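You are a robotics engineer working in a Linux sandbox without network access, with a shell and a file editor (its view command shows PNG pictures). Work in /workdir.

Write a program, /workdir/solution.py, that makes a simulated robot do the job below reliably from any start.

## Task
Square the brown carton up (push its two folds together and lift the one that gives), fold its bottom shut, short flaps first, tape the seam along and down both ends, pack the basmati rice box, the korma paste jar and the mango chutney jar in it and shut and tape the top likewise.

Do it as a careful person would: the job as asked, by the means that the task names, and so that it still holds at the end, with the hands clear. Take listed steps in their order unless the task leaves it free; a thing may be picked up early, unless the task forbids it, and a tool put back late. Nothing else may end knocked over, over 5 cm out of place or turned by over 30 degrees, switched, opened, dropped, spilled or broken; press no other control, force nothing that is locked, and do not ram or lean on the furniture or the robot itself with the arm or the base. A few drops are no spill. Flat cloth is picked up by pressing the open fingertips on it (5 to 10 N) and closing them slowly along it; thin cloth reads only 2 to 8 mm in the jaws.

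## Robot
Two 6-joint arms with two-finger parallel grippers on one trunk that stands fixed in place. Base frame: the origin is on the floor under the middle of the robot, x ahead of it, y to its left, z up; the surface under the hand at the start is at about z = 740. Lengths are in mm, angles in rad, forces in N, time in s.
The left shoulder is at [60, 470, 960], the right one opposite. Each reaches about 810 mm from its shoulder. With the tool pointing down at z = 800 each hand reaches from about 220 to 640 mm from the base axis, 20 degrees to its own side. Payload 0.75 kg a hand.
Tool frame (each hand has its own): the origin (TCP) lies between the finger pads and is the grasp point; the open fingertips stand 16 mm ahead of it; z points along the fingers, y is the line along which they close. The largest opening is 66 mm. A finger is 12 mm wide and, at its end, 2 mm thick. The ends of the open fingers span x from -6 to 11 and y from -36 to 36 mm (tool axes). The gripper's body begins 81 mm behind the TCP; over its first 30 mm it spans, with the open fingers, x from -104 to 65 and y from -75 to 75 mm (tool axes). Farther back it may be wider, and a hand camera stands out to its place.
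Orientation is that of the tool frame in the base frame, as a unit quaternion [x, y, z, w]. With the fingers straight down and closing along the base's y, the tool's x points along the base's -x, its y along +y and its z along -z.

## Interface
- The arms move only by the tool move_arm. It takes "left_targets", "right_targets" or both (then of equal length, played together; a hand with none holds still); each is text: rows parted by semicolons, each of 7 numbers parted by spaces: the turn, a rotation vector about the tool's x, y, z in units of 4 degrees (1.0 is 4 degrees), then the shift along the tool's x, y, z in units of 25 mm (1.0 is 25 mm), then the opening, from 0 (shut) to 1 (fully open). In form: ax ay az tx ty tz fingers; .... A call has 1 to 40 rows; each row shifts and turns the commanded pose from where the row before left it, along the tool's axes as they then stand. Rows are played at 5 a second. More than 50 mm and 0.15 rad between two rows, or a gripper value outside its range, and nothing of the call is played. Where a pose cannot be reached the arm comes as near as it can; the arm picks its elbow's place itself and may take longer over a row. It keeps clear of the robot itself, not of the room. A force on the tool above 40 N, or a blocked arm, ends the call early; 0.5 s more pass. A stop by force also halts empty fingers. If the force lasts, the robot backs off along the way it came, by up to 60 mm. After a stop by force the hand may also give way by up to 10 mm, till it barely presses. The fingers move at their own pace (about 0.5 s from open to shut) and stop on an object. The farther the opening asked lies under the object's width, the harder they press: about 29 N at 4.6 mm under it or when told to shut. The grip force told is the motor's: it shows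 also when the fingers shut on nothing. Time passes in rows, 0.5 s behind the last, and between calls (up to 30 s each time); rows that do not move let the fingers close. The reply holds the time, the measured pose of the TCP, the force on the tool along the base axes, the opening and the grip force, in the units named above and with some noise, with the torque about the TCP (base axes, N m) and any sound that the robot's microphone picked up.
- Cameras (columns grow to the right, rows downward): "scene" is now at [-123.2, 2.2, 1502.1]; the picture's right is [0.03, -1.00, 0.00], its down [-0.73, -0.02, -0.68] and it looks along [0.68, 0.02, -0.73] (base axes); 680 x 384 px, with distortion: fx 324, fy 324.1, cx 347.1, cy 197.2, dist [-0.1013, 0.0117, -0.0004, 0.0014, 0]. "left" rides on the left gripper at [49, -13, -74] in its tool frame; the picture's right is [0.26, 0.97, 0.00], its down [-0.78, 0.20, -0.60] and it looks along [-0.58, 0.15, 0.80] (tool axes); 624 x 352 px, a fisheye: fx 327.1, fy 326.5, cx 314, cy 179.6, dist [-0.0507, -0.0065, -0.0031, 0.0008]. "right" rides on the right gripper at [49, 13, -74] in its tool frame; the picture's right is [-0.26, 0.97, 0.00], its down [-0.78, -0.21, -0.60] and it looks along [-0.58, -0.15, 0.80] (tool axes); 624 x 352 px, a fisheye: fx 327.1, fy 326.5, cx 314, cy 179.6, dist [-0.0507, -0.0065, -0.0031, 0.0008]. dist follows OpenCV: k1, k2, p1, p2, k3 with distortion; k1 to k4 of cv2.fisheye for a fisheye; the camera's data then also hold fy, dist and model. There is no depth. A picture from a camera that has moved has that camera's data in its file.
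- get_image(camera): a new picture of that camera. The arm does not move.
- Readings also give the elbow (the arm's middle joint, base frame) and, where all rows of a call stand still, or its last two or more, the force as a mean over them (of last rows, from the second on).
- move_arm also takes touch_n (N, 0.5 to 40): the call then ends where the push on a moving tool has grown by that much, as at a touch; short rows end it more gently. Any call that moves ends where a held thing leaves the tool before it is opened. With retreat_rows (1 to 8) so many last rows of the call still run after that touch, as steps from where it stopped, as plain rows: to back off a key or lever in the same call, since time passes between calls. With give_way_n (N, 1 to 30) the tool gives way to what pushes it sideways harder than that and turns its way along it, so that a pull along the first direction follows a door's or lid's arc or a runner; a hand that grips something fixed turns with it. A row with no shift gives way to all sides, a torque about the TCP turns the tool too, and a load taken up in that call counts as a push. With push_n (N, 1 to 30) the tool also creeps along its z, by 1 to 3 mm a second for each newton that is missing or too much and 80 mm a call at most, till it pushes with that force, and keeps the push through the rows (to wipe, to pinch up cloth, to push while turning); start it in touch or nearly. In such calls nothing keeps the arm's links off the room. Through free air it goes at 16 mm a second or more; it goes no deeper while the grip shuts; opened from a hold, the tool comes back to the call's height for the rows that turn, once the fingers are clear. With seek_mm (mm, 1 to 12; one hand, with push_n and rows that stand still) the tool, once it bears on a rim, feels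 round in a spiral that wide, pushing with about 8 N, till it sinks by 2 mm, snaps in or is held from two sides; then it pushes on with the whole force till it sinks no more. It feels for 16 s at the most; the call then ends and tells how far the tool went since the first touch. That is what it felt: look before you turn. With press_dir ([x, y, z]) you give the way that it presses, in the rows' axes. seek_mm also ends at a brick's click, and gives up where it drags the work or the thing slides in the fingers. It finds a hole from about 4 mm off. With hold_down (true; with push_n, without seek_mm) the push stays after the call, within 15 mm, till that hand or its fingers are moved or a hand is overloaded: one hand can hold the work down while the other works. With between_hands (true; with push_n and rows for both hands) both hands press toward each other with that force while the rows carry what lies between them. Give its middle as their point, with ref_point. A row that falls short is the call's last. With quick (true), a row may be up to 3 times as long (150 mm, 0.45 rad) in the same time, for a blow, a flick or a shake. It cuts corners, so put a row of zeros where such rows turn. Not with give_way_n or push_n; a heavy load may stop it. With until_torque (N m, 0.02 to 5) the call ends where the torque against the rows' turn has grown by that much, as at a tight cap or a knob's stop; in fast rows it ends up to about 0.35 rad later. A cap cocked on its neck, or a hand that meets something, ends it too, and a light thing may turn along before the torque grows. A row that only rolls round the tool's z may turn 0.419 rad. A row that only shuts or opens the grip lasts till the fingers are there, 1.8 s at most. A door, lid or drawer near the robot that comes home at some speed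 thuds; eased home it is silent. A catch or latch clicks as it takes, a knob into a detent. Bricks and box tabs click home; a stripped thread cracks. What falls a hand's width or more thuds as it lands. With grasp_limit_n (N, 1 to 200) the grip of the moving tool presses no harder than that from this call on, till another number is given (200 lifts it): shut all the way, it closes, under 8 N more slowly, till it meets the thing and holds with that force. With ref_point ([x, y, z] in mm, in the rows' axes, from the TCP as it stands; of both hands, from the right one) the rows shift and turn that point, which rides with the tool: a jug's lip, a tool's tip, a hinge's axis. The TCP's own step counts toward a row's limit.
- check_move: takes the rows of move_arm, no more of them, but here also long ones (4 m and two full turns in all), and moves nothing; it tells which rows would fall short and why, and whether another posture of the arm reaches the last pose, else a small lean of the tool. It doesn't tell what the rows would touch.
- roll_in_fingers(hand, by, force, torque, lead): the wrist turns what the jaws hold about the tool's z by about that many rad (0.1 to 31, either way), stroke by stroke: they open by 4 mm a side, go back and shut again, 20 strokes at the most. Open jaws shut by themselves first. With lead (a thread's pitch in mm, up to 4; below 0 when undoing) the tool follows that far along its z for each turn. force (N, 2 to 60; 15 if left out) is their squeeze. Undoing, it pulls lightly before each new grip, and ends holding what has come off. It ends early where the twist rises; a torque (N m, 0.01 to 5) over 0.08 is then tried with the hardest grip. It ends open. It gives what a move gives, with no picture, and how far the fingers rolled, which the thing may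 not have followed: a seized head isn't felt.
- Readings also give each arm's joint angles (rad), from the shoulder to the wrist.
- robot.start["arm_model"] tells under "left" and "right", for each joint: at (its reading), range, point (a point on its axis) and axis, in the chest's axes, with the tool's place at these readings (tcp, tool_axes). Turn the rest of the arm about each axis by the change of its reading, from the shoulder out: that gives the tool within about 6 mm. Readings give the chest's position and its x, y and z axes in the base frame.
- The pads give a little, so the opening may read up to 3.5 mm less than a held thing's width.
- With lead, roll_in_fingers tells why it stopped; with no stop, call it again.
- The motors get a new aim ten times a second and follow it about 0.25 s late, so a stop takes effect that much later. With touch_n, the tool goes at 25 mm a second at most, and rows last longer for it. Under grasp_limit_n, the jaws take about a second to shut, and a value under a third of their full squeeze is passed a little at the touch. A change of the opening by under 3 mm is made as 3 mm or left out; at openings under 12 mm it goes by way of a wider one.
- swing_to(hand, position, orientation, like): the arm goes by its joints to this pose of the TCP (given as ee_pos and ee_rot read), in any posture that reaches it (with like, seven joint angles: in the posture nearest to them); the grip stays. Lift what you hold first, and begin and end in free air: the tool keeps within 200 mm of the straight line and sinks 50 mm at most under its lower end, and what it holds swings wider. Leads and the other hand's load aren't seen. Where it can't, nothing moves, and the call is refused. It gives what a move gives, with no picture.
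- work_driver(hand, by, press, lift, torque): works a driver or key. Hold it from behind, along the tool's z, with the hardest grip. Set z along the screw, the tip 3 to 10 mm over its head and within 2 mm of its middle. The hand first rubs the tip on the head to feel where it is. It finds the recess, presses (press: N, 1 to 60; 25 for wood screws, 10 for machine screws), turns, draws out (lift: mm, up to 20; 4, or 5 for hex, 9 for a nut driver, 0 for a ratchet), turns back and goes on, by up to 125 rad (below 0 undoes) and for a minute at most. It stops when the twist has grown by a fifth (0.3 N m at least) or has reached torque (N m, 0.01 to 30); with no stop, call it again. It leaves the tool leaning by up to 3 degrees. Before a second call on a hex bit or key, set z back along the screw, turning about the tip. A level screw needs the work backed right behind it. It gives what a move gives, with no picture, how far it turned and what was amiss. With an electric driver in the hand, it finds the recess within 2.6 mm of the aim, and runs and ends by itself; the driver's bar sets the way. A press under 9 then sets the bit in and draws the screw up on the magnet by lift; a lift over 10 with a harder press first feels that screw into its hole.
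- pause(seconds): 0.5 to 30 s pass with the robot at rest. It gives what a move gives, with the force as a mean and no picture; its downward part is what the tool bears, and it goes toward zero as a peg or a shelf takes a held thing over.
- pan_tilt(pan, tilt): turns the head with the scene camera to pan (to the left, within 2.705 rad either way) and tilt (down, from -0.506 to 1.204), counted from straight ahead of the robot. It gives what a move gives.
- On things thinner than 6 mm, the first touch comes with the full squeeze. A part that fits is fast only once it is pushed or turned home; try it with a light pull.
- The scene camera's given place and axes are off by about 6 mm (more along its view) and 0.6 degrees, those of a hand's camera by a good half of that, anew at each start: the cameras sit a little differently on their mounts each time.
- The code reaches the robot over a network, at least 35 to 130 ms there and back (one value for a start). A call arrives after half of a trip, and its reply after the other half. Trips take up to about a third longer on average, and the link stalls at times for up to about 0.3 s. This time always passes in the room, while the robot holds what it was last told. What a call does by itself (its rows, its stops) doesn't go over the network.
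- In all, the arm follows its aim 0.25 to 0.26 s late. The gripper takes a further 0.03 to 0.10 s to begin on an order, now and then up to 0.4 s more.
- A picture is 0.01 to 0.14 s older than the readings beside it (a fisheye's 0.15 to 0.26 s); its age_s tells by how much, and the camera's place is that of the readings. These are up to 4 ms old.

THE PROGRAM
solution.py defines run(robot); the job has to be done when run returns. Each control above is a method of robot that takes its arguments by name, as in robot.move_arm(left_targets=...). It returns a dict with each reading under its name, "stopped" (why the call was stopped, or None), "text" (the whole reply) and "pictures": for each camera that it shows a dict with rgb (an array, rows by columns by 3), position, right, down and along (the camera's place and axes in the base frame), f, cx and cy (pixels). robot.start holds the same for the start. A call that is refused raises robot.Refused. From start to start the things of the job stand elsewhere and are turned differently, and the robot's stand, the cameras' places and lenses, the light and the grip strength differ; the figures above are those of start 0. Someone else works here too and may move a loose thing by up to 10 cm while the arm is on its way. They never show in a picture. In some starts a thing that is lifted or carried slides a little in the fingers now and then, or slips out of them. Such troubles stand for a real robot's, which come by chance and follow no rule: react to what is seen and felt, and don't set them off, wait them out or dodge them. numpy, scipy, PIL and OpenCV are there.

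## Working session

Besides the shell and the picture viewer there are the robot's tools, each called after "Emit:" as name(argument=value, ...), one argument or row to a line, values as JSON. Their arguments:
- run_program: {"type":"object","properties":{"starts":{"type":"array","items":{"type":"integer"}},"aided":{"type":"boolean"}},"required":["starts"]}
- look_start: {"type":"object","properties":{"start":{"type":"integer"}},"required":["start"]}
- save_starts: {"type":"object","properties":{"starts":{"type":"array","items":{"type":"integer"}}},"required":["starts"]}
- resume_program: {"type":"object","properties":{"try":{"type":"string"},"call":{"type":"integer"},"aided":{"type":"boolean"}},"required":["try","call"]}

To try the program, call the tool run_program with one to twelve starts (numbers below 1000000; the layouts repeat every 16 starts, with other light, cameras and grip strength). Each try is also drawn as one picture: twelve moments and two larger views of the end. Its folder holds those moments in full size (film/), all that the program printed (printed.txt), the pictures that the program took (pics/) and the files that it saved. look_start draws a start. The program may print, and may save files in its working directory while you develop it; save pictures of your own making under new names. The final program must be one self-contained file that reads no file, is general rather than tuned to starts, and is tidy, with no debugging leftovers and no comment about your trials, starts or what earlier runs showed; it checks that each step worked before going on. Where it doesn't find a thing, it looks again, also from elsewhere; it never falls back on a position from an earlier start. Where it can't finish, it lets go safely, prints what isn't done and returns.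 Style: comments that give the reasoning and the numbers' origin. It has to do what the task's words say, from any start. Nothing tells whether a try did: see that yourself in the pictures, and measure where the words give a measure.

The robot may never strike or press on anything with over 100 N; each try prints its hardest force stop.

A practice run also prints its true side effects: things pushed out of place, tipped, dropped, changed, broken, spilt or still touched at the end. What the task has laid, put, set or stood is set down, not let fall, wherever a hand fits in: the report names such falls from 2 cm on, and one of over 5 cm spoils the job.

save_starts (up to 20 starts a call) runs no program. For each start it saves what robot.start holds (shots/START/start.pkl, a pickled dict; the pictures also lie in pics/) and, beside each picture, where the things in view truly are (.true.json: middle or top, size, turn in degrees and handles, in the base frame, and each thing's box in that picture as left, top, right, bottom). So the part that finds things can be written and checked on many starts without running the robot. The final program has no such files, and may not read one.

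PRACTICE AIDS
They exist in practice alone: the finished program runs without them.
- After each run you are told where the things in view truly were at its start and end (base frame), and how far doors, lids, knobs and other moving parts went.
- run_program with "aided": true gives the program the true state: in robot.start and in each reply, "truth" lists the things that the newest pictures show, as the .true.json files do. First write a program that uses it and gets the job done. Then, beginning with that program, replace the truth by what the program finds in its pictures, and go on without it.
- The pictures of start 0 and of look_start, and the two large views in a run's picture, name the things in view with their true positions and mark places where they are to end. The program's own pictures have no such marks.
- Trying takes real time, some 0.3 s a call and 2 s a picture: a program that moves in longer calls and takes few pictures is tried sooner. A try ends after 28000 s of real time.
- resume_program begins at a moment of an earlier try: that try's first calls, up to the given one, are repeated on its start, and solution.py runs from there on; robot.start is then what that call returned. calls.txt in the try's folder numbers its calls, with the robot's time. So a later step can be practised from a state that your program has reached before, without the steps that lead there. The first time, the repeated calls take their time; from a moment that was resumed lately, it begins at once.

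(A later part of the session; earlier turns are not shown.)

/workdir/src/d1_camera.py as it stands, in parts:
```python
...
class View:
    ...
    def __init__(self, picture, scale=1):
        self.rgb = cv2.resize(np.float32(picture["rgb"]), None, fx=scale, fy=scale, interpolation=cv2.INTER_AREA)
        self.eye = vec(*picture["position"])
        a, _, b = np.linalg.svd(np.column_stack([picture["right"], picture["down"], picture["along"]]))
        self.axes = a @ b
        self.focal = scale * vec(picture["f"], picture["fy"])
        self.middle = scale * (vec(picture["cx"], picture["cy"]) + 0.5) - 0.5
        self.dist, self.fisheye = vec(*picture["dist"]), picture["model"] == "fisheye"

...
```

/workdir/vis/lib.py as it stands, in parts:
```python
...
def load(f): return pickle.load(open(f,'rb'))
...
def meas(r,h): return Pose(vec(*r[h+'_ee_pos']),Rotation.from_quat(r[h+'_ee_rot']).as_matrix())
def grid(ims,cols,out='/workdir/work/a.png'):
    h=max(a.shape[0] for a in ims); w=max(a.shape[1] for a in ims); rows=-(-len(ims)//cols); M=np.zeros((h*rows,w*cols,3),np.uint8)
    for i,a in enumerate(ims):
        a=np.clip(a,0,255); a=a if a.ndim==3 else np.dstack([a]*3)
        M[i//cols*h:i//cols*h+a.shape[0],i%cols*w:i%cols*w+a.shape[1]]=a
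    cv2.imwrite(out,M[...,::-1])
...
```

Emit:
run_program(
  starts=[122,127,120,123],
  aided=true,
)

```text
start 122: the program ran to its end; ended at 166 s after 86 calls; force stops 0; side effects: none; picture: runs/162_start122/film.png
truly, at the start (base frame, mm): basmati rice box middle [572.0, 280.0, 773.0], turned 40.0 degrees; brown carton inside top [400.0, -55.0, 818.0], turned -90.0 degrees; korma paste jar middle [610.0, 165.0, 773.0], turned 123.0 degrees; mango chutney jar middle [447.0, 241.0, 773.0], turned -113.0 degrees; brown carton left bottom flap middle [360.0, -20.0, 748.0], turned to 0.0 degrees (shut 90.0, open 0.0); brown carton front bottom flap middle [356.0, -55.0, 742.0], turned to 0.0 degrees (shut 90.0, open 0.0); brown carton back bottom flap middle [356.0, -205.0, 751.0], turned to 0.0 degrees (shut 90.0, open 0.0); brown carton left wall middle [445.0, -20.0, 748.0], turned to 2.0 degrees (shut 90.0, open 0.0); red tree stand middle [485.0, 760.0, 855.0], turned -90.0 degrees; wooden bead middle [380.0, 580.0, 752.0], turned 90.0 degrees; brown carton back wall middle [445.0, -205.0, 751.0], turned to 178.0 degrees (shut 90.0, open 0.0); brown carton left top flap middle [530.0, -20.0, 748.0], turned to 0.0 degrees (shut 90.0, open 0.0); wooden bead middle [380.0, 518.0, 752.0], turned 90.0 degrees; wooden bead middle [442.0, 549.0, 752.0], turned 90.0 degrees; brown carton front top flap middle [534.0, -55.0, 742.0], turned to 0.0 degrees (shut 90.0, open 0.0); brown carton back top flap middle [534.0, -205.0, 751.0], turned to 0.0 degrees (shut 90.0, open 0.0)
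truly, at the end (base frame, mm): basmati rice box middle [572.0, 280.0, 773.0], turned 40.0 degrees; brown carton inside top [401.0, -55.0, 821.0], turned -90.0 degrees; korma paste jar middle [610.0, 165.0, 773.0], turned 123.0 degrees; mango chutney jar middle [447.0, 241.0, 773.0], turned -113.0 degrees; red tape gun middle [484.0, -196.0, 799.0], turned 82.0 degrees; brown carton back wall middle [445.0, -204.0, 750.0], turned to 178.0 degrees (shut 90.0, open 0.0); brown carton back top flap middle [534.0, -204.0, 750.0], turned to 0.3 degrees (shut 90.0, open 0.0); brown carton back bottom flap middle [356.0, -204.0, 751.0], turned to -0.6 degrees (shut 90.0, open 0.0); brown carton front top flap middle [535.0, -54.0, 744.0], turned to 0.6 degrees (shut 90.0, open 0.0); brown carton left wall middle [446.0, -19.0, 751.0], turned to 2.0 degrees (shut 90.0, open 0.0); brown carton front bottom flap middle [357.0, -54.0, 744.0], turned to 0.2 degrees (shut 90.0, open 0.0); brown carton left top flap middle [531.0, -19.0, 751.0], turned to -0.2 degrees (shut 90.0, open 0.0); brown carton left bottom flap middle [361.0, -19.0, 751.0], turned to 0.2 degrees (shut 90.0, open 0.0); carton leaflet middle [732.0, -130.0, 873.0], turned -90.0 degrees; wooden bead middle [380.0, 456.0, 752.0], turned 90.0 degrees; wooden bead middle [380.0, 518.0, 752.0], turned 90.0 degrees
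truly, parts that move: brown carton left bottom flap turns from 90 (shut) to 0 (open) degrees: 0 at the start, 0 to 0.2 on the way, 0.2 at the end; brown carton front bottom flap turns from 90 (shut) to 0 (open) degrees: 0 at the start, 0 to 0.2 on the way, 0.2 at the end; brown carton back bottom flap turns from 90 (shut) to 0 (open) degrees: 0 at the start, -0.6 to 0 on the way, -0.6 at the end; brown carton left wall turns from 90 (shut) to 0 (open) degrees: 2 at the start, 2 to 2 on the way, 2 at the end; brown carton back wall turns from 90 (shut) to 0 (open) degrees: 178 at the start, 178 to 178 on the way, 178 at the end; brown carton left top flap turns from 90 (shut) to 0 (open) degrees: 0 at the start, -0.2 to 0 on the way, -0.2 at the end; brown carton front top flap turns from 90 (shut) to 0 (open) degrees: 0 at the start, 0 to 0.6 on the way, 0.6 at the end; brown carton back top flap turns from 90 (shut) to 0 (open) degrees: 0 at the start, 0 to 0.3 on the way, 0.3 at the end

start 127: the program ran to its end; ended at 298 s after 157 calls; force stops 0; side effects: none; picture: runs/162_start127/film.png
truly, at the start (base frame, mm): brown carton middle [437.0, -145.0, 742.0], turned -89.0 degrees; basmati rice box middle [556.0, 176.0, 773.0], turned -138.0 degrees; brown carton inside top [392.0, -146.0, 818.0], turned -89.0 degrees; korma paste jar middle [387.0, 24.0, 773.0], turned 79.0 degrees; mango chutney jar middle [299.0, 35.0, 773.0], turned 11.0 degrees; lid middle [299.0, 35.0, 802.0], turned 11.0 degrees; lid middle [387.0, 24.0, 802.0], turned 79.0 degrees; brown carton front bottom flap middle [348.0, -146.0, 742.0], turned to 0.0 degrees (shut 90.0, open 0.0); brown carton left bottom flap middle [352.0, -111.0, 748.0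], turned to 0.0 degrees (shut 90.0, open 0.0); brown carton back bottom flap middle [351.0, -296.0, 751.0], turned to 0.0 degrees (shut 90.0, open 0.0); brown carton left wall middle [436.0, -110.0, 748.0], turned to 2.0 degrees (shut 90.0, open 0.0); brown carton back wall middle [439.0, -295.0, 751.0], turned to 178.0 degrees (shut 90.0, open 0.0); brown carton left top flap middle [521.0, -108.0, 748.0], turned to 0.0 degrees (shut 90.0, open 0.0); brown carton front top flap middle [526.0, -143.0, 742.0], turned to 0.0 degrees (shut 90.0, open 0.0); brown carton back top flap middle [528.0, -293.0, 751.0], turned to 0.0 degrees (shut 90.0, open 0.0); gold star middle [445.0, 245.0, 777.0], turned -90.0 degrees
truly, at the end (base frame, mm): basmati rice box middle [556.0, 176.0, 773.0], turned -138.0 degrees; brown carton inside top [392.0, -146.0, 818.0], turned -89.0 degrees; korma paste jar middle [387.0, 24.0, 773.0], turned 79.0 degrees; mango chutney jar middle [299.0, 35.0, 773.0], turned 11.0 degrees; brown carton back top flap middle [528.0, -293.0, 751.0], turned to 0.5 degrees (shut 90.0, open 0.0); red tape gun middle [474.0, -188.0, 840.0], turned 15.0 degrees; brown carton front top flap middle [526.0, -143.0, 742.0], turned to 0.1 degrees (shut 90.0, open 0.0); carton leaflet middle [711.0, -210.0, 873.0], turned -82.0 degrees; brown carton back wall middle [439.0, -295.0, 751.0], turned to 178.0 degrees (shut 90.0, open 0.0); brown carton left top flap middle [521.0, -108.0, 748.0], turned to 0.3 degrees (shut 90.0, open 0.0); brown carton left wall middle [436.0, -110.0, 748.0], turned to 2.0 degrees (shut 90.0, open 0.0); brown carton back bottom flap middle [351.0, -296.0, 751.0], turned to 0.0 degrees (shut 90.0, open 0.0); brown carton front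 bottom flap middle [348.0, -146.0, 742.0], turned to 0.0 degrees (shut 90.0, open 0.0); brown carton left bottom flap middle [351.0, -111.0, 748.0], turned to 0.0 degrees (shut 90.0, open 0.0); wooden bead middle [380.0, 430.0, 752.0], turned 90.0 degrees; lid middle [387.0, 24.0, 802.0], turned 79.0 degrees
truly, parts that move: brown carton front bottom flap turns from 90 (shut) to 0 (open) degrees: 0 at the start, 0 to 0 on the way, 0 at the end; brown carton left bottom flap turns from 90 (shut) to 0 (open) degrees: 0 at the start, 0 to 0 on the way, 0 at the end; brown carton back bottom flap turns from 90 (shut) to 0 (open) degrees: 0 at the start, 0 to 0 on the way, 0 at the end; brown carton left wall turns from 90 (shut) to 0 (open) degrees: 2 at the start, 2 to 2 on the way, 2 at the end; brown carton back wall turns from 90 (shut) to 0 (open) degrees: 178 at the start, 178 to 178 on the way, 178 at the end; brown carton left top flap turns from 90 (shut) to 0 (open) degrees: 0 at the start, 0 to 0.3 on the way, 0.3 at the end; brown carton front top flap turns from 90 (shut) to 0 (open) degrees: 0 at the start, 0 to 0.1 on the way, 0.1 at the end; brown carton back top flap turns from 90 (shut) to 0 (open) degrees: 0 at the start, 0 to 0.5 on the way, 0.5 at the end

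start 120: the program ran to its end; ended at 238 s after 131 calls; force stops 0; side effects: none; picture: runs/162_start120/film.png
truly, at the start (base frame, mm): basmati rice box middle [599.0, 126.0, 773.0], turned 9.0 degrees; brown carton inside top [396.0, -110.0, 818.0], turned -117.0 degrees; korma paste jar middle [477.0, 81.0, 773.0], turned 10.0 degrees; mango chutney jar middle [314.0, 87.0, 773.0], turned -32.0 degrees; lid middle [314.0, 87.0, 802.0], turned -32.0 degrees; lid middle [477.0, 81.0, 802.0], turned 10.0 degrees; brown carton back wall middle [367.0, -264.0, 751.0], turned to 178.0 degrees (shut 90.0, open 0.0); brown carton back bottom flap middle [288.0, -224.0, 751.0], turned to 0.0 degrees (shut 90.0, open 0.0); brown carton front bottom flap middle [357.0, -90.0, 742.0], turned to 0.0 degrees (shut 90.0, open 0.0); brown carton left wall middle [452.0, -100.0, 748.0], turned to 2.0 degrees (shut 90.0, open 0.0); brown carton left bottom flap middle [376.0, -61.0, 748.0], turned to 0.0 degrees (shut 90.0, open 0.0); brown carton back top flap middle [446.0, -305.0, 751.0], turned to 0.0 degrees (shut 90.0, open 0.0); brown carton front top flap middle [515.0, -172.0, 742.0], turned to 0.0 degrees (shut 90.0, open 0.0); brown carton left top flap middle [527.0, -138.0, 748.0], turned to 0.0 degrees (shut 90.0, open 0.0); gold star middle [445.0, 295.0, 777.0], turned -90.0 degrees; wooden bead middle [380.0, 356.0, 752.0], turned 90.0 degrees
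truly, at the end (base frame, mm): basmati rice box middle [599.0, 126.0, 773.0], turned 9.0 degrees; brown carton inside top [397.0, -110.0, 818.0], turned -116.0 degrees; korma paste jar middle [477.0, 81.0, 773.0], turned 10.0 degrees; mango chutney jar middle [314.0, 87.0, 773.0], turned -32.0 degrees; red tape gun middle [525.0, -581.0, 786.0], turned 96.0 degrees; wooden bead middle [380.0, 480.0, 752.0], turned 90.0 degrees; wooden bead middle [380.0, 418.0, 752.0], turned 90.0 degrees; wooden bead middle [380.0, 356.0, 752.0], turned 90.0 degrees; wooden bead middle [442.0, 449.0, 752.0], turned 90.0 degrees; wooden bead middle [442.0, 387.0, 752.0], turned 90.0 degrees; brown carton right top flap middle [432.0, -334.0, 744.0], turned to -0.0 degrees (shut 90.0, open 0.0); gold star middle [445.0, 295.0, 777.0], turned -90.0 degrees; red candle middle [532.0, 458.0, 773.0], turned 90.0 degrees; white candle middle [532.0, 413.0, 773.0], turned 90.0 degrees; white candle middle [532.0, 368.0, 773.0], turned 90.0 degrees; brown carton back top flap middle [451.0, -304.0, 751.0], turned to 0.4 degrees (shut 90.0, open 0.0)
truly, parts that move: brown carton back wall turns from 90 (shut) to 0 (open) degrees: 178 at the start, 178 to 178 on the way, 178 at the end; brown carton back bottom flap turns from 90 (shut) to 0 (open) degrees: 0 at the start, 0 to 0.3 on the way, 0.3 at the end; brown carton front bottom flap turns from 90 (shut) to 0 (open) degrees: 0 at the start, 0 to 0.1 on the way, 0.1 at the end; brown carton left wall turns from 90 (shut) to 0 (open) degrees: 2 at the start, 2 to 2 on the way, 2 at the end; brown carton left bottom flap turns from 90 (shut) to 0 (open) degrees: 0 at the start, 0 to 0.1 on the way, 0.1 at the end; brown carton back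 top flap turns from 90 (shut) to 0 (open) degrees: 0 at the start, -0.1 to 0.4 on the way, 0.4 at the end; brown carton front top flap turns from 90 (shut) to 0 (open) degrees: 0 at the start, 0 to 0.7 on the way, 0.7 at the end; brown carton left top flap turns from 90 (shut) to 0 (open) degrees: 0 at the start, 0 to 0.4 on the way, 0.4 at the end

start 123: the program ran to its end; ended at 280 s after 170 calls; force stops 0; side effects: kit gun on the floor; picture: runs/162_start123/film.png
truly, at the start (base frame, mm): brown carton middle [362.0, -162.0, 742.0], turned -69.0 degrees; basmati rice box middle [507.0, 96.0, 773.0], turned 36.0 degrees; brown carton inside top [320.0, -178.0, 818.0], turned -69.0 degrees; korma paste jar middle [386.0, 29.0, 773.0], turned -58.0 degrees; mango chutney jar middle [531.0, 242.0, 773.0], turned -148.0 degrees; lid middle [386.0, 29.0, 802.0], turned -58.0 degrees; brown carton left bottom flap middle [270.0, -159.0, 748.0], turned to 0.0 degrees (shut 90.0, open 0.0); brown carton front bottom flap middle [279.0, -194.0, 742.0], turned to 0.0 degrees (shut 90.0, open 0.0); brown carton left wall middle [349.0, -129.0, 748.0], turned to 2.0 degrees (shut 90.0, open 0.0); brown carton back bottom flap middle [332.0, -334.0, 751.0], turned to 0.0 degrees (shut 90.0, open 0.0); brown carton back wall middle [415.0, -302.0, 751.0], turned to 178.0 degrees (shut 90.0, open 0.0); brown carton left top flap middle [429.0, -99.0, 748.0], turned to 0.0 degrees (shut 90.0, open 0.0); brown carton front top flap middle [445.0, -130.0, 742.0], turned to 0.0 degrees (shut 90.0, open 0.0); brown carton back top flap middle [498.0, -270.0, 751.0], turned to 0.0 degrees (shut 90.0, open 0.0); lid middle [531.0, 242.0, 802.0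], turned -148.0 degrees; gold star middle [445.0, 295.0, 777.0], turned -90.0 degrees
truly, at the end (base frame, mm): basmati rice box middle [507.0, 96.0, 773.0], turned 36.0 degrees; brown carton inside top [320.0, -178.0, 818.0], turned -69.0 degrees; korma paste jar middle [386.0, 29.0, 773.0], turned -58.0 degrees; mango chutney jar middle [531.0, 242.0, 773.0], turned -148.0 degrees; lid middle [386.0, 29.0, 802.0], turned -58.0 degrees; brown carton left wall middle [349.0, -129.0, 748.0], turned to 2.0 degrees (shut 90.0, open 0.0); brown carton left top flap middle [428.0, -99.0, 749.0], turned to -0.6 degrees (shut 90.0, open 0.0); wooden bead middle [380.0, 480.0, 752.0], turned 90.0 degrees; wooden bead middle [380.0, 418.0, 752.0], turned 90.0 degrees; brown carton front top flap middle [444.0, -130.0, 742.0], turned to 0.5 degrees (shut 90.0, open 0.0); brown carton left bottom flap middle [269.0, -159.0, 748.0], turned to 0.1 degrees (shut 90.0, open 0.0); wooden bead middle [380.0, 356.0, 752.0], turned 90.0 degrees; wooden bead middle [442.0, 449.0, 752.0], turned 90.0 degrees; wooden bead middle [442.0, 387.0, 752.0], turned 90.0 degrees; brown carton front bottom flap middle [278.0, -194.0, 742.0], turned to 0.3 degrees (shut 90.0, open 0.0); gold star middle [445.0, 295.0, 777.0], turned -90.0 degrees
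truly, parts that move: brown carton left bottom flap turns from 90 (shut) to 0 (open) degrees: 0 at the start, 0 to 0.1 on the way, 0.1 at the end; brown carton front bottom flap turns from 90 (shut) to 0 (open) degrees: 0 at the start, 0 to 0.3 on the way, 0.3 at the end; brown carton left wall turns from 90 (shut) to 0 (open) degrees: 2 at the start, 2 to 2 on the way, 2 at the end; brown carton back bottom flap turns from 90 (shut) to 0 (open) degrees: 0 at the start, 0 to 0.1 on the way, 0.1 at the end; brown carton back wall turns from 90 (shut) to 0 (open) degrees: 178 at the start, 178 to 178 on the way, 178 at the end; brown carton left top flap turns from 90 (shut) to 0 (open) degrees: 0 at the start, -0.6 to 0 on the way, -0.6 at the end; brown carton front top flap turns from 90 (shut) to 0 (open) degrees: 0 at the start, 0 to 0.5 on the way, 0.5 at the end; brown carton back top flap turns from 90 (shut) to 0 (open) degrees: 0 at the start, 0 to 0.5 on the way, 0.5 at the end
```

```bash
cd /workdir && for d in runs/162_*; do echo $d; grep -E "DROP|!!|== en" $d/log.txt | cut -c1-170; done
```

```text
runs/162_start120
DROP 0.7 [523.0, -340.0, 977.0] 114.0 [[555.0, -398.0, 1045.0]] 73 False
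DROP 0.45 [520.0, -550.0, 789.0] 96.0 [[530.0, -642.0, 771.0]] 90 True
!! [94] the tape gun is not under the hand :: gun_under_hand:1198 < take_gun:1989 < turn_gun_over:2020 < tidy_gun:2042
!! [106] the tape gun is not under the hand :: gun_under_hand:1198 < take_gun:1989 < tidy_gun:2046
!! [118] the tape gun is not under the hand :: gun_under_hand:1198 < take_gun:1989 < tidy_gun:2046
!! END [130] GiveUp('patience') :: count:2420
runs/162_start122
DROP 0.7 [484.0, -196.0, 799.0] 82.0 [[472.0, -287.0, 775.0]] 90 False
!! [58] the tape gun is not under the hand :: gun_under_hand:1198 < take_gun:1989 < tidy_gun:2046
!! [67] the tape gun is not under the hand :: gun_under_hand:1198 < take_gun:1989 < tidy_gun:2046
!! [76] the tape gun is not under the hand :: gun_under_hand:1198 < take_gun:1989 < tidy_gun:2046
!! END [85] GiveUp('patience') :: count:2420
runs/162_start123
!! [47] stopped in row 10 (right hand): the held thing left the tool; the commanded pose is now the measured one :: play:291 < glide:305 < take_gun:2001 < drop_gun:2452
DROP 0.7 [588.0, -187.0, 769.0] 93.0 [[609.0, -280.0, 769.0]] 0 False
DROP 0.1 [490.0, -492.0, 967.0] 19.0 [[407.0, -538.0, 974.0]] 11 False
!! [127] the tape gun is nowhere to be seen :: gun:1193 < tidy_gun:2039
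!! [141] the tape gun is nowhere to be seen :: gun:1193 < tidy_gun:2039
!! [155] the tape gun is nowhere to be seen :: gun:1193 < tidy_gun:2039
!! END [169] GiveUp('patience') :: count:2420
runs/162_start127
DROP 0.02 [491.0, -680.0, 769.0] -33.0 [[403.0, -643.0, 769.0]] 0 False
DROP 0.3 [646.0, -505.0, 769.0] 126.0 [[715.0, -570.0, 769.0]] 0 False
DROP 0.7 [474.0, -188.0, 840.0] 15.0 [[427.0, -201.0, 921.0]] 90 False
!! [129] the tape gun is not under the hand :: gun_under_hand:1198 < take_gun:1989 < tidy_gun:2046
!! [138] the tape gun is not under the hand :: gun_under_hand:1198 < take_gun:1989 < tidy_gun:2046
!! [147] the tape gun is not under the hand :: gun_under_hand:1198 < take_gun:1989 < tidy_gun:2046
!! END [156] GiveUp('patience') :: count:2420
```

```bash
cd /workdir && cat > work/ends.py <<'E'
# ends.py run : last scene picture of the carton and the right hand's look behind it
import sys,glob,cv2,json,numpy as np
ims=[]
for d in sorted(glob.glob(f'/workdir/runs/{sys.argv[1]}_*'),key=lambda d:int(d.split('start')[1])):
    key=lambda f:int(f.split('/')[-1].split('_')[0])
    s=cv2.imread(sorted(glob.glob(d+'/pics/*_scene.png'),key=key)[-1])[160:300,280:430]
    R=[f for f in sorted(glob.glob(d+'/pics/*_right.png'),key=key) if (lambda j:j['position'][0]>480 and j['position'][1]>-300 and j['along'][0]<0)(json.load(open(f[:-4]+'.json')))]
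    r=cv2.resize(cv2.imread(R[-1]),None,fx=.4,fy=.4,interpolation=cv2.INTER_AREA)[:140,40:210] if R else np.zeros((140,170,3),np.uint8)
    a=np.hstack([s,r]).copy(); cv2.putText(a,d.split('start')[1],(2,12),0,.45,(255,255,0),1); ims.append(a)
while len(ims)%4: ims.append(ims[0]*0)
cv2.imwrite('/workdir/work/a.png',np.vstack([np.hstack(ims[i:i+4]) for i in range(0,len(ims),4)]))
E
python3 work/ends.py 158
```

```text
(no output)
```

View /workdir/work/a.png

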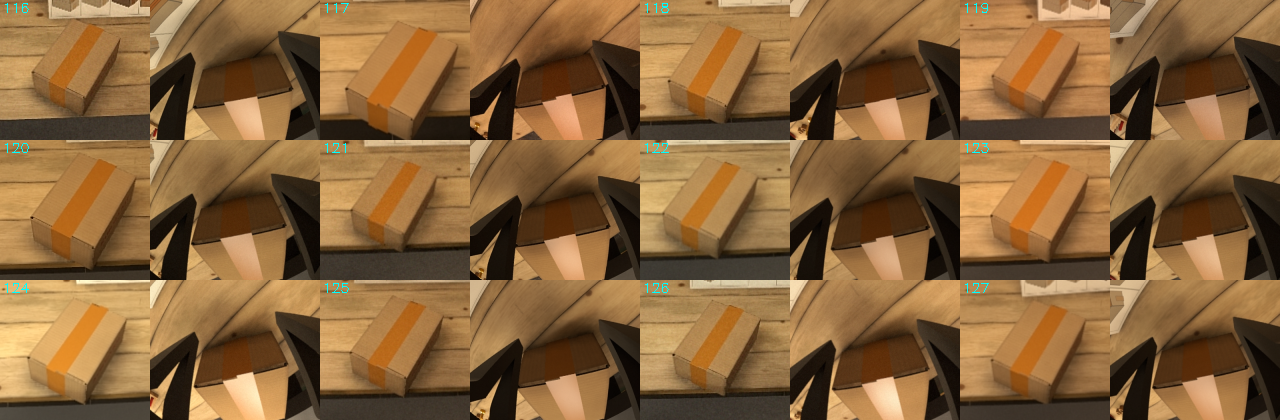

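```bash
cd /workdir && cp -r src bak/src163 && ./bld patience=5
```

```text
(no output)
```

Emit:
run_program(
  starts=[128,129,130,131,132,133,134,135,136,137,138,139],
  aided=true,
)

```text
start 128: the program ran to its end; ended at 1065 s after 497 calls; force stops 0; side effects: none; picture: runs/163_start128/film.png
truly, at the start (base frame, mm): brown carton middle [404.0, -145.0, 742.0], turned -99.0 degrees; basmati rice box middle [599.0, 146.0, 773.0], turned 169.0 degrees; brown carton inside top [360.0, -138.0, 818.0], turned -99.0 degrees; korma paste jar middle [384.0, 104.0, 773.0], turned -155.0 degrees; mango chutney jar middle [480.0, 38.0, 773.0], turned 110.0 degrees; lid middle [384.0, 104.0, 802.0], turned -155.0 degrees; brown carton left wall middle [410.0, -111.0, 748.0], turned to 2.0 degrees (shut 90.0, open 0.0); lid middle [480.0, 38.0, 802.0], turned 110.0 degrees; brown carton left bottom flap middle [326.0, -97.0, 748.0], turned to 0.0 degrees (shut 90.0, open 0.0); brown carton front bottom flap middle [317.0, -131.0, 742.0], turned to 0.0 degrees (shut 90.0, open 0.0); gold star middle [445.0, 295.0, 777.0], turned -90.0 degrees; brown carton left top flap middle [494.0, -125.0, 748.0], turned to 0.0 degrees (shut 90.0, open 0.0); brown carton front top flap middle [492.0, -160.0, 742.0], turned to 0.0 degrees (shut 90.0, open 0.0); brown carton back wall middle [380.0, -293.0, 751.0], turned to 178.0 degrees (shut 90.0, open 0.0); brown carton back bottom flap middle [293.0, -279.0, 751.0], turned to 0.0 degrees (shut 90.0, open 0.0); brown carton back top flap middle [468.0, -308.0, 751.0], turned to 0.0 degrees (shut 90.0, open 0.0)
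truly, at the end (base frame, mm): brown carton middle [387.0, 15.0, 792.0], turned -31.0 degrees; wooden bead middle [380.0, 480.0, 752.0], turned 90.0 degrees; wooden bead middle [380.0, 418.0, 752.0], turned 90.0 degrees; wooden bead middle [380.0, 356.0, 752.0], turned 90.0 degrees; wooden bead middle [442.0, 449.0, 752.0], turned 90.0 degrees; red tape gun middle [447.0, -521.0, 769.0], turned 1.0 degrees; wooden bead middle [442.0, 387.0, 752.0], turned 90.0 degrees; gold star middle [445.0, 295.0, 777.0], turned -90.0 degrees; red candle middle [532.0, 458.0, 773.0], turned 90.0 degrees; white candle middle [532.0, 413.0, 773.0], turned 90.0 degrees; white candle middle [532.0, 368.0, 773.0], turned 90.0 degrees; red tree stand middle [485.0, 660.0, 855.0], turned -90.0 degrees; red candle middle [532.0, 323.0, 773.0], turned 90.0 degrees; red candle middle [577.0, 458.0, 773.0], turned 90.0 degrees; red candle middle [577.0, 413.0, 773.0], turned 90.0 degrees; candle holder middle [555.0, 390.0, 748.0], turned -90.0 degrees
truly, parts that move: brown carton left wall turns from 90 (shut) to 0 (open) degrees: 2 at the start, 2 to 135 on the way, 88.8 at the end; brown carton left bottom flap turns from 90 (shut) to 0 (open) degrees: 0 at the start, -0.7 to 150.2 on the way, 89.7 at the end; brown carton front bottom flap turns from 90 (shut) to 0 (open) degrees: 0 at the start, -0.6 to 90.6 on the way, 90 at the end; brown carton left top flap turns from 90 (shut) to 0 (open) degrees: 0 at the start, -71.1 to 109.6 on the way, 90 at the end; brown carton front top flap turns from 90 (shut) to 0 (open) degrees: 0 at the start, -78.4 to 90.4 on the way, 90.3 at the end; brown carton back wall turns from 90 (shut) to 0 (open) degrees: 178 at the start, 45 to 178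 on the way, 91.2 at the end; brown carton back bottom flap turns from 90 (shut) to 0 (open) degrees: 0 at the start, -2.9 to 90.6 on the way, 90 at the end; brown carton back top flap turns from 90 (shut) to 0 (open) degrees: 0 at the start, -73.8 to 90.5 on the way, 90.2 at the end

start 129: the program ran to its end; ended at 1144 s after 531 calls; force stops 0; side effects: none; picture: runs/163_start129/film.png
truly, at the start (base frame, mm): brown carton middle [393.0, -140.0, 742.0], turned -100.0 degrees; basmati rice box middle [548.0, 122.0, 773.0], turned -7.0 degrees; brown carton inside top [349.0, -133.0, 818.0], turned -100.0 degrees; korma paste jar middle [419.0, 52.0, 773.0], turned 98.0 degrees; mango chutney jar middle [389.0, 158.0, 773.0], turned 29.0 degrees; lid middle [389.0, 158.0, 802.0], turned 29.0 degrees; lid middle [419.0, 52.0, 802.0], turned 98.0 degrees; brown carton left wall middle [399.0, -106.0, 748.0], turned to 2.0 degrees (shut 90.0, open 0.0); brown carton back wall middle [368.0, -288.0, 751.0], turned to 178.0 degrees (shut 90.0, open 0.0); brown carton front bottom flap middle [305.0, -126.0, 742.0], turned to 0.0 degrees (shut 90.0, open 0.0); brown carton left bottom flap middle [315.0, -92.0, 748.0], turned to 0.0 degrees (shut 90.0, open 0.0); brown carton left top flap middle [482.0, -120.0, 748.0], turned to 0.0 degrees (shut 90.0, open 0.0); brown carton front top flap middle [480.0, -155.0, 742.0], turned to 0.0 degrees (shut 90.0, open 0.0); brown carton back bottom flap middle [280.0, -273.0, 751.0], turned to 0.0 degrees (shut 90.0, open 0.0); gold star middle [395.0, 345.0, 777.0], turned -90.0 degrees; brown carton back top flap middle [456.0, -303.0, 751.0], turned to 0.0 degrees (shut 90.0, open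 0.0)
truly, at the end (base frame, mm): brown carton middle [388.0, 17.0, 792.0], turned -31.0 degrees; wooden bead middle [330.0, 468.0, 752.0], turned 90.0 degrees; wooden bead middle [330.0, 530.0, 752.0], turned 90.0 degrees; wooden bead middle [330.0, 406.0, 752.0], turned 90.0 degrees; wooden bead middle [392.0, 499.0, 752.0], turned 90.0 degrees; wooden bead middle [392.0, 437.0, 752.0], turned 90.0 degrees; red tape gun middle [424.0, -508.0, 769.0], turned 10.0 degrees; gold star middle [395.0, 345.0, 777.0], turned -90.0 degrees; white candle middle [482.0, 463.0, 773.0], turned 90.0 degrees; red candle middle [482.0, 508.0, 773.0], turned 90.0 degrees; white candle middle [482.0, 418.0, 773.0], turned 90.0 degrees; red candle middle [482.0, 373.0, 773.0], turned 90.0 degrees; red candle middle [527.0, 463.0, 773.0], turned 90.0 degrees; red candle middle [527.0, 508.0, 773.0], turned 90.0 degrees; white candle middle [527.0, 418.0, 773.0], turned 90.0 degrees; candle holder middle [505.0, 440.0, 748.0], turned -90.0 degrees
truly, parts that move: brown carton left wall turns from 90 (shut) to 0 (open) degrees: 2 at the start, 2 to 135 on the way, 87.5 at the end; brown carton back wall turns from 90 (shut) to 0 (open) degrees: 178 at the start, 45 to 178 on the way, 92.5 at the end; brown carton front bottom flap turns from 90 (shut) to 0 (open) degrees: 0 at the start, -0.6 to 90.4 on the way, 90 at the end; brown carton left bottom flap turns from 90 (shut) to 0 (open) degrees: 0 at the start, 0 to 150.3 on the way, 89.9 at the end; brown carton left top flap turns from 90 (shut) to 0 (open) degrees: 0 at the start, -69.8 to 109.3 on the way, 90 at the end; brown carton front top flap turns from 90 (shut) to 0 (open) degrees: 0 at the start, -77.5 to 90.3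 on the way, 90.3 at the end; brown carton back bottom flap turns from 90 (shut) to 0 (open) degrees: 0 at the start, -3 to 90.4 on the way, 90 at the end; brown carton back top flap turns from 90 (shut) to 0 (open) degrees: 0 at the start, -76.9 to 90.4 on the way, 90.2 at the end

start 130: the program ran to its end; ended at 1058 s after 483 calls; force stops 0; side effects: none; picture: runs/163_start130/film.png
truly, at the start (base frame, mm): brown carton middle [401.0, -248.0, 742.0], turned -102.0 degrees; basmati rice box middle [400.0, 42.0, 773.0], turned 103.0 degrees; brown carton inside top [357.0, -239.0, 818.0], turned -102.0 degrees; korma paste jar middle [312.0, 194.0, 773.0], turned 125.0 degrees; mango chutney jar middle [545.0, 93.0, 773.0], turned -130.0 degrees; brown carton left wall middle [408.0, -214.0, 748.0], turned to 2.0 degrees (shut 90.0, open 0.0); lid middle [312.0, 194.0, 802.0], turned 125.0 degrees; brown carton left bottom flap middle [325.0, -196.0, 748.0], turned to 0.0 degrees (shut 90.0, open 0.0); brown carton front bottom flap middle [314.0, -229.0, 742.0], turned to 0.0 degrees (shut 90.0, open 0.0); brown carton left top flap middle [491.0, -232.0, 748.0], turned to 0.0 degrees (shut 90.0, open 0.0); brown carton front top flap middle [487.0, -267.0, 742.0], turned to 0.0 degrees (shut 90.0, open 0.0); brown carton back wall middle [369.0, -395.0, 751.0], turned to 178.0 degrees (shut 90.0, open 0.0); brown carton back bottom flap middle [282.0, -376.0, 751.0], turned to 0.0 degrees (shut 90.0, open 0.0); brown carton back top flap middle [456.0, -414.0, 751.0], turned to 0.0 degrees (shut 90.0, open 0.0); carton leaflet middle [660.0, -252.0, 873.0], turned -96.0 degrees; gold star middle [395.0, 245.0, 777.0],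 turned -90.0 degrees
truly, at the end (base frame, mm): brown carton middle [386.0, 13.0, 792.0], turned -30.0 degrees; wooden bead middle [330.0, 430.0, 752.0], turned 90.0 degrees; wooden bead middle [330.0, 368.0, 752.0], turned 90.0 degrees; wooden bead middle [392.0, 399.0, 752.0], turned 90.0 degrees; red candle middle [482.0, 408.0, 773.0], turned 90.0 degrees; wooden bead middle [392.0, 337.0, 752.0], turned 90.0 degrees; wooden bead middle [330.0, 306.0, 752.0], turned 90.0 degrees; white candle middle [482.0, 363.0, 773.0], turned 90.0 degrees; red tree stand middle [435.0, 610.0, 855.0], turned -90.0 degrees; red tape gun middle [459.0, -616.0, 769.0], turned 9.0 degrees; red candle middle [527.0, 408.0, 773.0], turned 90.0 degrees; white candle middle [482.0, 318.0, 773.0], turned 90.0 degrees; gold star middle [395.0, 245.0, 777.0], turned -90.0 degrees; red candle middle [527.0, 363.0, 773.0], turned 90.0 degrees; red candle middle [482.0, 273.0, 773.0], turned 90.0 degrees; candle holder middle [505.0, 340.0, 748.0], turned -90.0 degrees
truly, parts that move: brown carton left wall turns from 90 (shut) to 0 (open) degrees: 2 at the start, 2 to 135 on the way, 87.4 at the end; brown carton left bottom flap turns from 90 (shut) to 0 (open) degrees: 0 at the start, 0 to 152.1 on the way, 89.7 at the end; brown carton front bottom flap turns from 90 (shut) to 0 (open) degrees: 0 at the start, -1.5 to 90.6 on the way, 90 at the end; brown carton left top flap turns from 90 (shut) to 0 (open) degrees: 0 at the start, -73.1 to 105.5 on the way, 90 at the end; brown carton front top flap turns from 90 (shut) to 0 (open) degrees: 0 at the start, -76.1 to 90.3 on the way, 90.3 at the end; brown carton back wall turns from 90 (shut) to 0 (open) degrees: 178 at the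 start, 45 to 178 on the way, 92.6 at the end; brown carton back bottom flap turns from 90 (shut) to 0 (open) degrees: 0 at the start, -2.7 to 90.6 on the way, 90 at the end; brown carton back top flap turns from 90 (shut) to 0 (open) degrees: 0 at the start, -79.3 to 90.4 on the way, 90.2 at the end

start 131: the program ran to its end; ended at 1159 s after 532 calls; force stops 0; side effects: none; picture: runs/163_start131/film.png
truly, at the start (base frame, mm): basmati rice box middle [561.0, 149.0, 773.0], turned 129.0 degrees; brown carton inside top [400.0, -55.0, 818.0], turned -90.0 degrees; korma paste jar middle [395.0, 218.0, 773.0], turned 142.0 degrees; mango chutney jar middle [500.0, 273.0, 773.0], turned -144.0 degrees; brown carton front bottom flap middle [356.0, -55.0, 742.0], turned to 0.0 degrees (shut 90.0, open 0.0); brown carton left bottom flap middle [360.0, -20.0, 748.0], turned to 0.0 degrees (shut 90.0, open 0.0); brown carton back bottom flap middle [356.0, -205.0, 751.0], turned to 0.0 degrees (shut 90.0, open 0.0); brown carton left wall middle [445.0, -20.0, 748.0], turned to 2.0 degrees (shut 90.0, open 0.0); brown carton back wall middle [445.0, -205.0, 751.0], turned to 178.0 degrees (shut 90.0, open 0.0); lid middle [395.0, 218.0, 802.0], turned 142.0 degrees; brown carton front top flap middle [534.0, -55.0, 742.0], turned to 0.0 degrees (shut 90.0, open 0.0); brown carton left top flap middle [530.0, -20.0, 748.0], turned to 0.0 degrees (shut 90.0, open 0.0); brown carton back top flap middle [534.0, -205.0, 751.0], turned to 0.0 degrees (shut 90.0, open 0.0); lid middle [500.0, 273.0, 802.0], turned -144.0 degrees; gold star middle [445.0, 395.0, 777.0], turned -90.0 degrees; carton leaflet middle [732.0, -130.0, 873.0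], turned -90.0 degrees
truly, at the end (base frame, mm): brown carton middle [394.0, 7.0, 792.0], turned -31.0 degrees; wooden bead middle [380.0, 456.0, 752.0], turned 90.0 degrees; wooden bead middle [380.0, 518.0, 752.0], turned 90.0 degrees; gold star middle [445.0, 395.0, 777.0], turned -90.0 degrees; wooden bead middle [380.0, 580.0, 752.0], turned 90.0 degrees; wooden bead middle [442.0, 487.0, 752.0], turned 90.0 degrees; wooden bead middle [442.0, 549.0, 752.0], turned 90.0 degrees; red tape gun middle [461.0, -468.0, 769.0], turned 10.0 degrees; white candle middle [532.0, 468.0, 773.0], turned 90.0 degrees; red candle middle [532.0, 423.0, 773.0], turned 90.0 degrees; white candle middle [532.0, 513.0, 773.0], turned 90.0 degrees; red candle middle [532.0, 558.0, 773.0], turned 90.0 degrees; white candle middle [577.0, 468.0, 773.0], turned 90.0 degrees; white candle middle [577.0, 423.0, 773.0], turned 90.0 degrees; red candle middle [577.0, 513.0, 773.0], turned 90.0 degrees; candle holder middle [555.0, 490.0, 748.0], turned -90.0 degrees
truly, parts that move: brown carton front bottom flap turns from 90 (shut) to 0 (open) degrees: 0 at the start, -0.1 to 90.5 on the way, 90 at the end; brown carton left bottom flap turns from 90 (shut) to 0 (open) degrees: 0 at the start, 0 to 150.2 on the way, 89.9 at the end; brown carton back bottom flap turns from 90 (shut) to 0 (open) degrees: 0 at the start, -2.6 to 90.5 on the way, 90 at the end; brown carton left wall turns from 90 (shut) to 0 (open) degrees: 2 at the start, 2 to 135 on the way, 88.7 at the end; brown carton back wall turns from 90 (shut) to 0 (open) degrees: 178 at the start, 45 to 178 on the way, 91.3 at the end; brown carton front top flap turns from 90 (shut) to 0 (open) degrees: 0 at the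 start, -78.1 to 90.3 on the way, 90.3 at the end; brown carton left top flap turns from 90 (shut) to 0 (open) degrees: 0 at the start, -73.3 to 110.2 on the way, 90 at the end; brown carton back top flap turns from 90 (shut) to 0 (open) degrees: 0 at the start, -73.8 to 90.4 on the way, 90.2 at the end

start 132: the program ran to its end; ended at 1034 s after 472 calls; force stops 0; side effects: none; picture: runs/163_start132/film.png
truly, at the start (base frame, mm): brown carton middle [416.0, -123.0, 742.0], turned -95.0 degrees; basmati rice box middle [576.0, 154.0, 773.0], turned -12.0 degrees; brown carton inside top [372.0, -120.0, 818.0], turned -95.0 degrees; korma paste jar middle [304.0, 58.0, 773.0], turned 22.0 degrees; mango chutney jar middle [403.0, 205.0, 773.0], turned -109.0 degrees; lid middle [403.0, 205.0, 802.0], turned -109.0 degrees; lid middle [304.0, 58.0, 802.0], turned 22.0 degrees; brown carton front bottom flap middle [328.0, -116.0, 742.0], turned to 0.0 degrees (shut 90.0, open 0.0); brown carton left bottom flap middle [335.0, -81.0, 748.0], turned to 0.0 degrees (shut 90.0, open 0.0); brown carton back bottom flap middle [314.0, -265.0, 751.0], turned to 0.0 degrees (shut 90.0, open 0.0); brown carton left wall middle [419.0, -89.0, 748.0], turned to 2.0 degrees (shut 90.0, open 0.0); brown carton back wall middle [403.0, -273.0, 751.0], turned to 178.0 degrees (shut 90.0, open 0.0); gold star middle [395.0, 345.0, 777.0], turned -90.0 degrees; brown carton left top flap middle [504.0, -96.0, 748.0], turned to 0.0 degrees (shut 90.0, open 0.0); brown carton front top flap middle [504.0, -131.0, 742.0], turned to 0.0 degrees (shut 90.0, open 0.0); brown carton back top flap middle [491.0, -281.0, 751.0], turned to 0.0 degrees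 (shut 90.0, open 0.0)
truly, at the end (base frame, mm): brown carton middle [385.0, 22.0, 792.0], turned -29.0 degrees; wooden bead middle [330.0, 468.0, 752.0], turned 90.0 degrees; wooden bead middle [330.0, 406.0, 752.0], turned 90.0 degrees; wooden bead middle [330.0, 530.0, 752.0], turned 90.0 degrees; wooden bead middle [392.0, 437.0, 752.0], turned 90.0 degrees; wooden bead middle [392.0, 499.0, 752.0], turned 90.0 degrees; red tape gun middle [421.0, -514.0, 769.0], turned 11.0 degrees; gold star middle [395.0, 345.0, 777.0], turned -90.0 degrees; white candle middle [482.0, 463.0, 773.0], turned 90.0 degrees; red candle middle [482.0, 508.0, 773.0], turned 90.0 degrees; white candle middle [482.0, 418.0, 773.0], turned 90.0 degrees; red candle middle [482.0, 373.0, 773.0], turned 90.0 degrees; red candle middle [527.0, 463.0, 773.0], turned 90.0 degrees; red candle middle [527.0, 508.0, 773.0], turned 90.0 degrees; white candle middle [527.0, 418.0, 773.0], turned 90.0 degrees; candle holder middle [505.0, 440.0, 748.0], turned -90.0 degrees
truly, parts that move: brown carton front bottom flap turns from 90 (shut) to 0 (open) degrees: 0 at the start, -1.7 to 90.3 on the way, 90 at the end; brown carton left bottom flap turns from 90 (shut) to 0 (open) degrees: 0 at the start, 0 to 149.6 on the way, 89.7 at the end; brown carton back bottom flap turns from 90 (shut) to 0 (open) degrees: 0 at the start, -3.4 to 90.3 on the way, 90 at the end; brown carton left wall turns from 90 (shut) to 0 (open) degrees: 2 at the start, 2 to 135 on the way, 87.4 at the end; brown carton back wall turns from 90 (shut) to 0 (open) degrees: 178 at the start, 45 to 178 on the way, 92.6 at the end; brown carton left top flap turns from 90 (shut) to 0 (open) degrees: 0 at the start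, -75 to 110.5 on the way, 90 at the end; brown carton front top flap turns from 90 (shut) to 0 (open) degrees: 0 at the start, -67.5 to 90.3 on the way, 90.3 at the end; brown carton back top flap turns from 90 (shut) to 0 (open) degrees: 0 at the start, -80.9 to 90.4 on the way, 90.2 at the end

start 133: the program ran to its end; ended at 1104 s after 514 calls; force stops 0; side effects: none; picture: runs/163_start133/film.png
truly, at the start (base frame, mm): basmati rice box middle [664.0, 201.0, 773.0], turned -175.0 degrees; brown carton inside top [435.0, -70.0, 818.0], turned -108.0 degrees; korma paste jar middle [383.0, 107.0, 773.0], turned -79.0 degrees; mango chutney jar middle [548.0, 132.0, 773.0], turned 138.0 degrees; lid middle [383.0, 107.0, 802.0], turned -79.0 degrees; brown carton back bottom flap middle [347.0, -200.0, 751.0], turned to 0.0 degrees (shut 90.0, open 0.0); brown carton front bottom flap middle [393.0, -57.0, 742.0], turned to 0.0 degrees (shut 90.0, open 0.0); brown carton left bottom flap middle [407.0, -25.0, 748.0], turned to 0.0 degrees (shut 90.0, open 0.0); lid middle [548.0, 132.0, 802.0], turned 138.0 degrees; brown carton back wall middle [432.0, -227.0, 751.0], turned to 178.0 degrees (shut 90.0, open 0.0); brown carton left wall middle [488.0, -50.0, 748.0], turned to 2.0 degrees (shut 90.0, open 0.0); gold star middle [495.0, 345.0, 777.0], turned -90.0 degrees; brown carton back top flap middle [517.0, -253.0, 751.0], turned to 0.0 degrees (shut 90.0, open 0.0); brown carton front top flap middle [562.0, -111.0, 742.0], turned to 0.0 degrees (shut 90.0, open 0.0); brown carton left top flap middle [569.0, -76.0, 748.0], turned to 0.0 degrees (shut 90.0, open 0.0); wooden bead middle [430.0, 406.0, 752.0], turned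 90.0 degrees
truly, at the end (base frame, mm): brown carton middle [394.0, 12.0, 792.0], turned -31.0 degrees; wooden bead middle [430.0, 468.0, 752.0], turned 90.0 degrees; wooden bead middle [430.0, 406.0, 752.0], turned 90.0 degrees; wooden bead middle [430.0, 530.0, 752.0], turned 90.0 degrees; wooden bead middle [492.0, 437.0, 752.0], turned 90.0 degrees; wooden bead middle [492.0, 499.0, 752.0], turned 90.0 degrees; gold star middle [495.0, 345.0, 777.0], turned -90.0 degrees; red tape gun middle [510.0, -510.0, 769.0], turned 27.0 degrees; white candle middle [582.0, 463.0, 773.0], turned 90.0 degrees; red candle middle [582.0, 508.0, 773.0], turned 90.0 degrees; white candle middle [582.0, 418.0, 773.0], turned 90.0 degrees; red candle middle [582.0, 373.0, 773.0], turned 90.0 degrees; red candle middle [627.0, 463.0, 773.0], turned 90.0 degrees; candle holder middle [605.0, 440.0, 748.0], turned -90.0 degrees; red candle middle [627.0, 508.0, 773.0], turned 90.0 degrees; white candle middle [627.0, 418.0, 773.0], turned 90.0 degrees
truly, parts that move: brown carton back bottom flap turns from 90 (shut) to 0 (open) degrees: 0 at the start, -3.6 to 90.3 on the way, 90 at the end; brown carton front bottom flap turns from 90 (shut) to 0 (open) degrees: 0 at the start, -1.4 to 90.3 on the way, 90 at the end; brown carton left bottom flap turns from 90 (shut) to 0 (open) degrees: 0 at the start, 0 to 150 on the way, 89.7 at the end; brown carton back wall turns from 90 (shut) to 0 (open) degrees: 178 at the start, 45 to 178 on the way, 92.6 at the end; brown carton left wall turns from 90 (shut) to 0 (open) degrees: 2 at the start, 2 to 135 on the way, 87.4 at the end; brown carton back top flap turns from 90 (shut) to 0 (open) degrees: 0 at the start, -79.7 to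 90.4 on the way, 90.2 at the end; brown carton front top flap turns from 90 (shut) to 0 (open) degrees: 0 at the start, -71 to 90.3 on the way, 90.3 at the end; brown carton left top flap turns from 90 (shut) to 0 (open) degrees: 0 at the start, -73.4 to 111.1 on the way, 90 at the end

start 134: the program ran to its end; ended at 1064 s after 485 calls; force stops 0; side effects: none; picture: runs/163_start134/film.png
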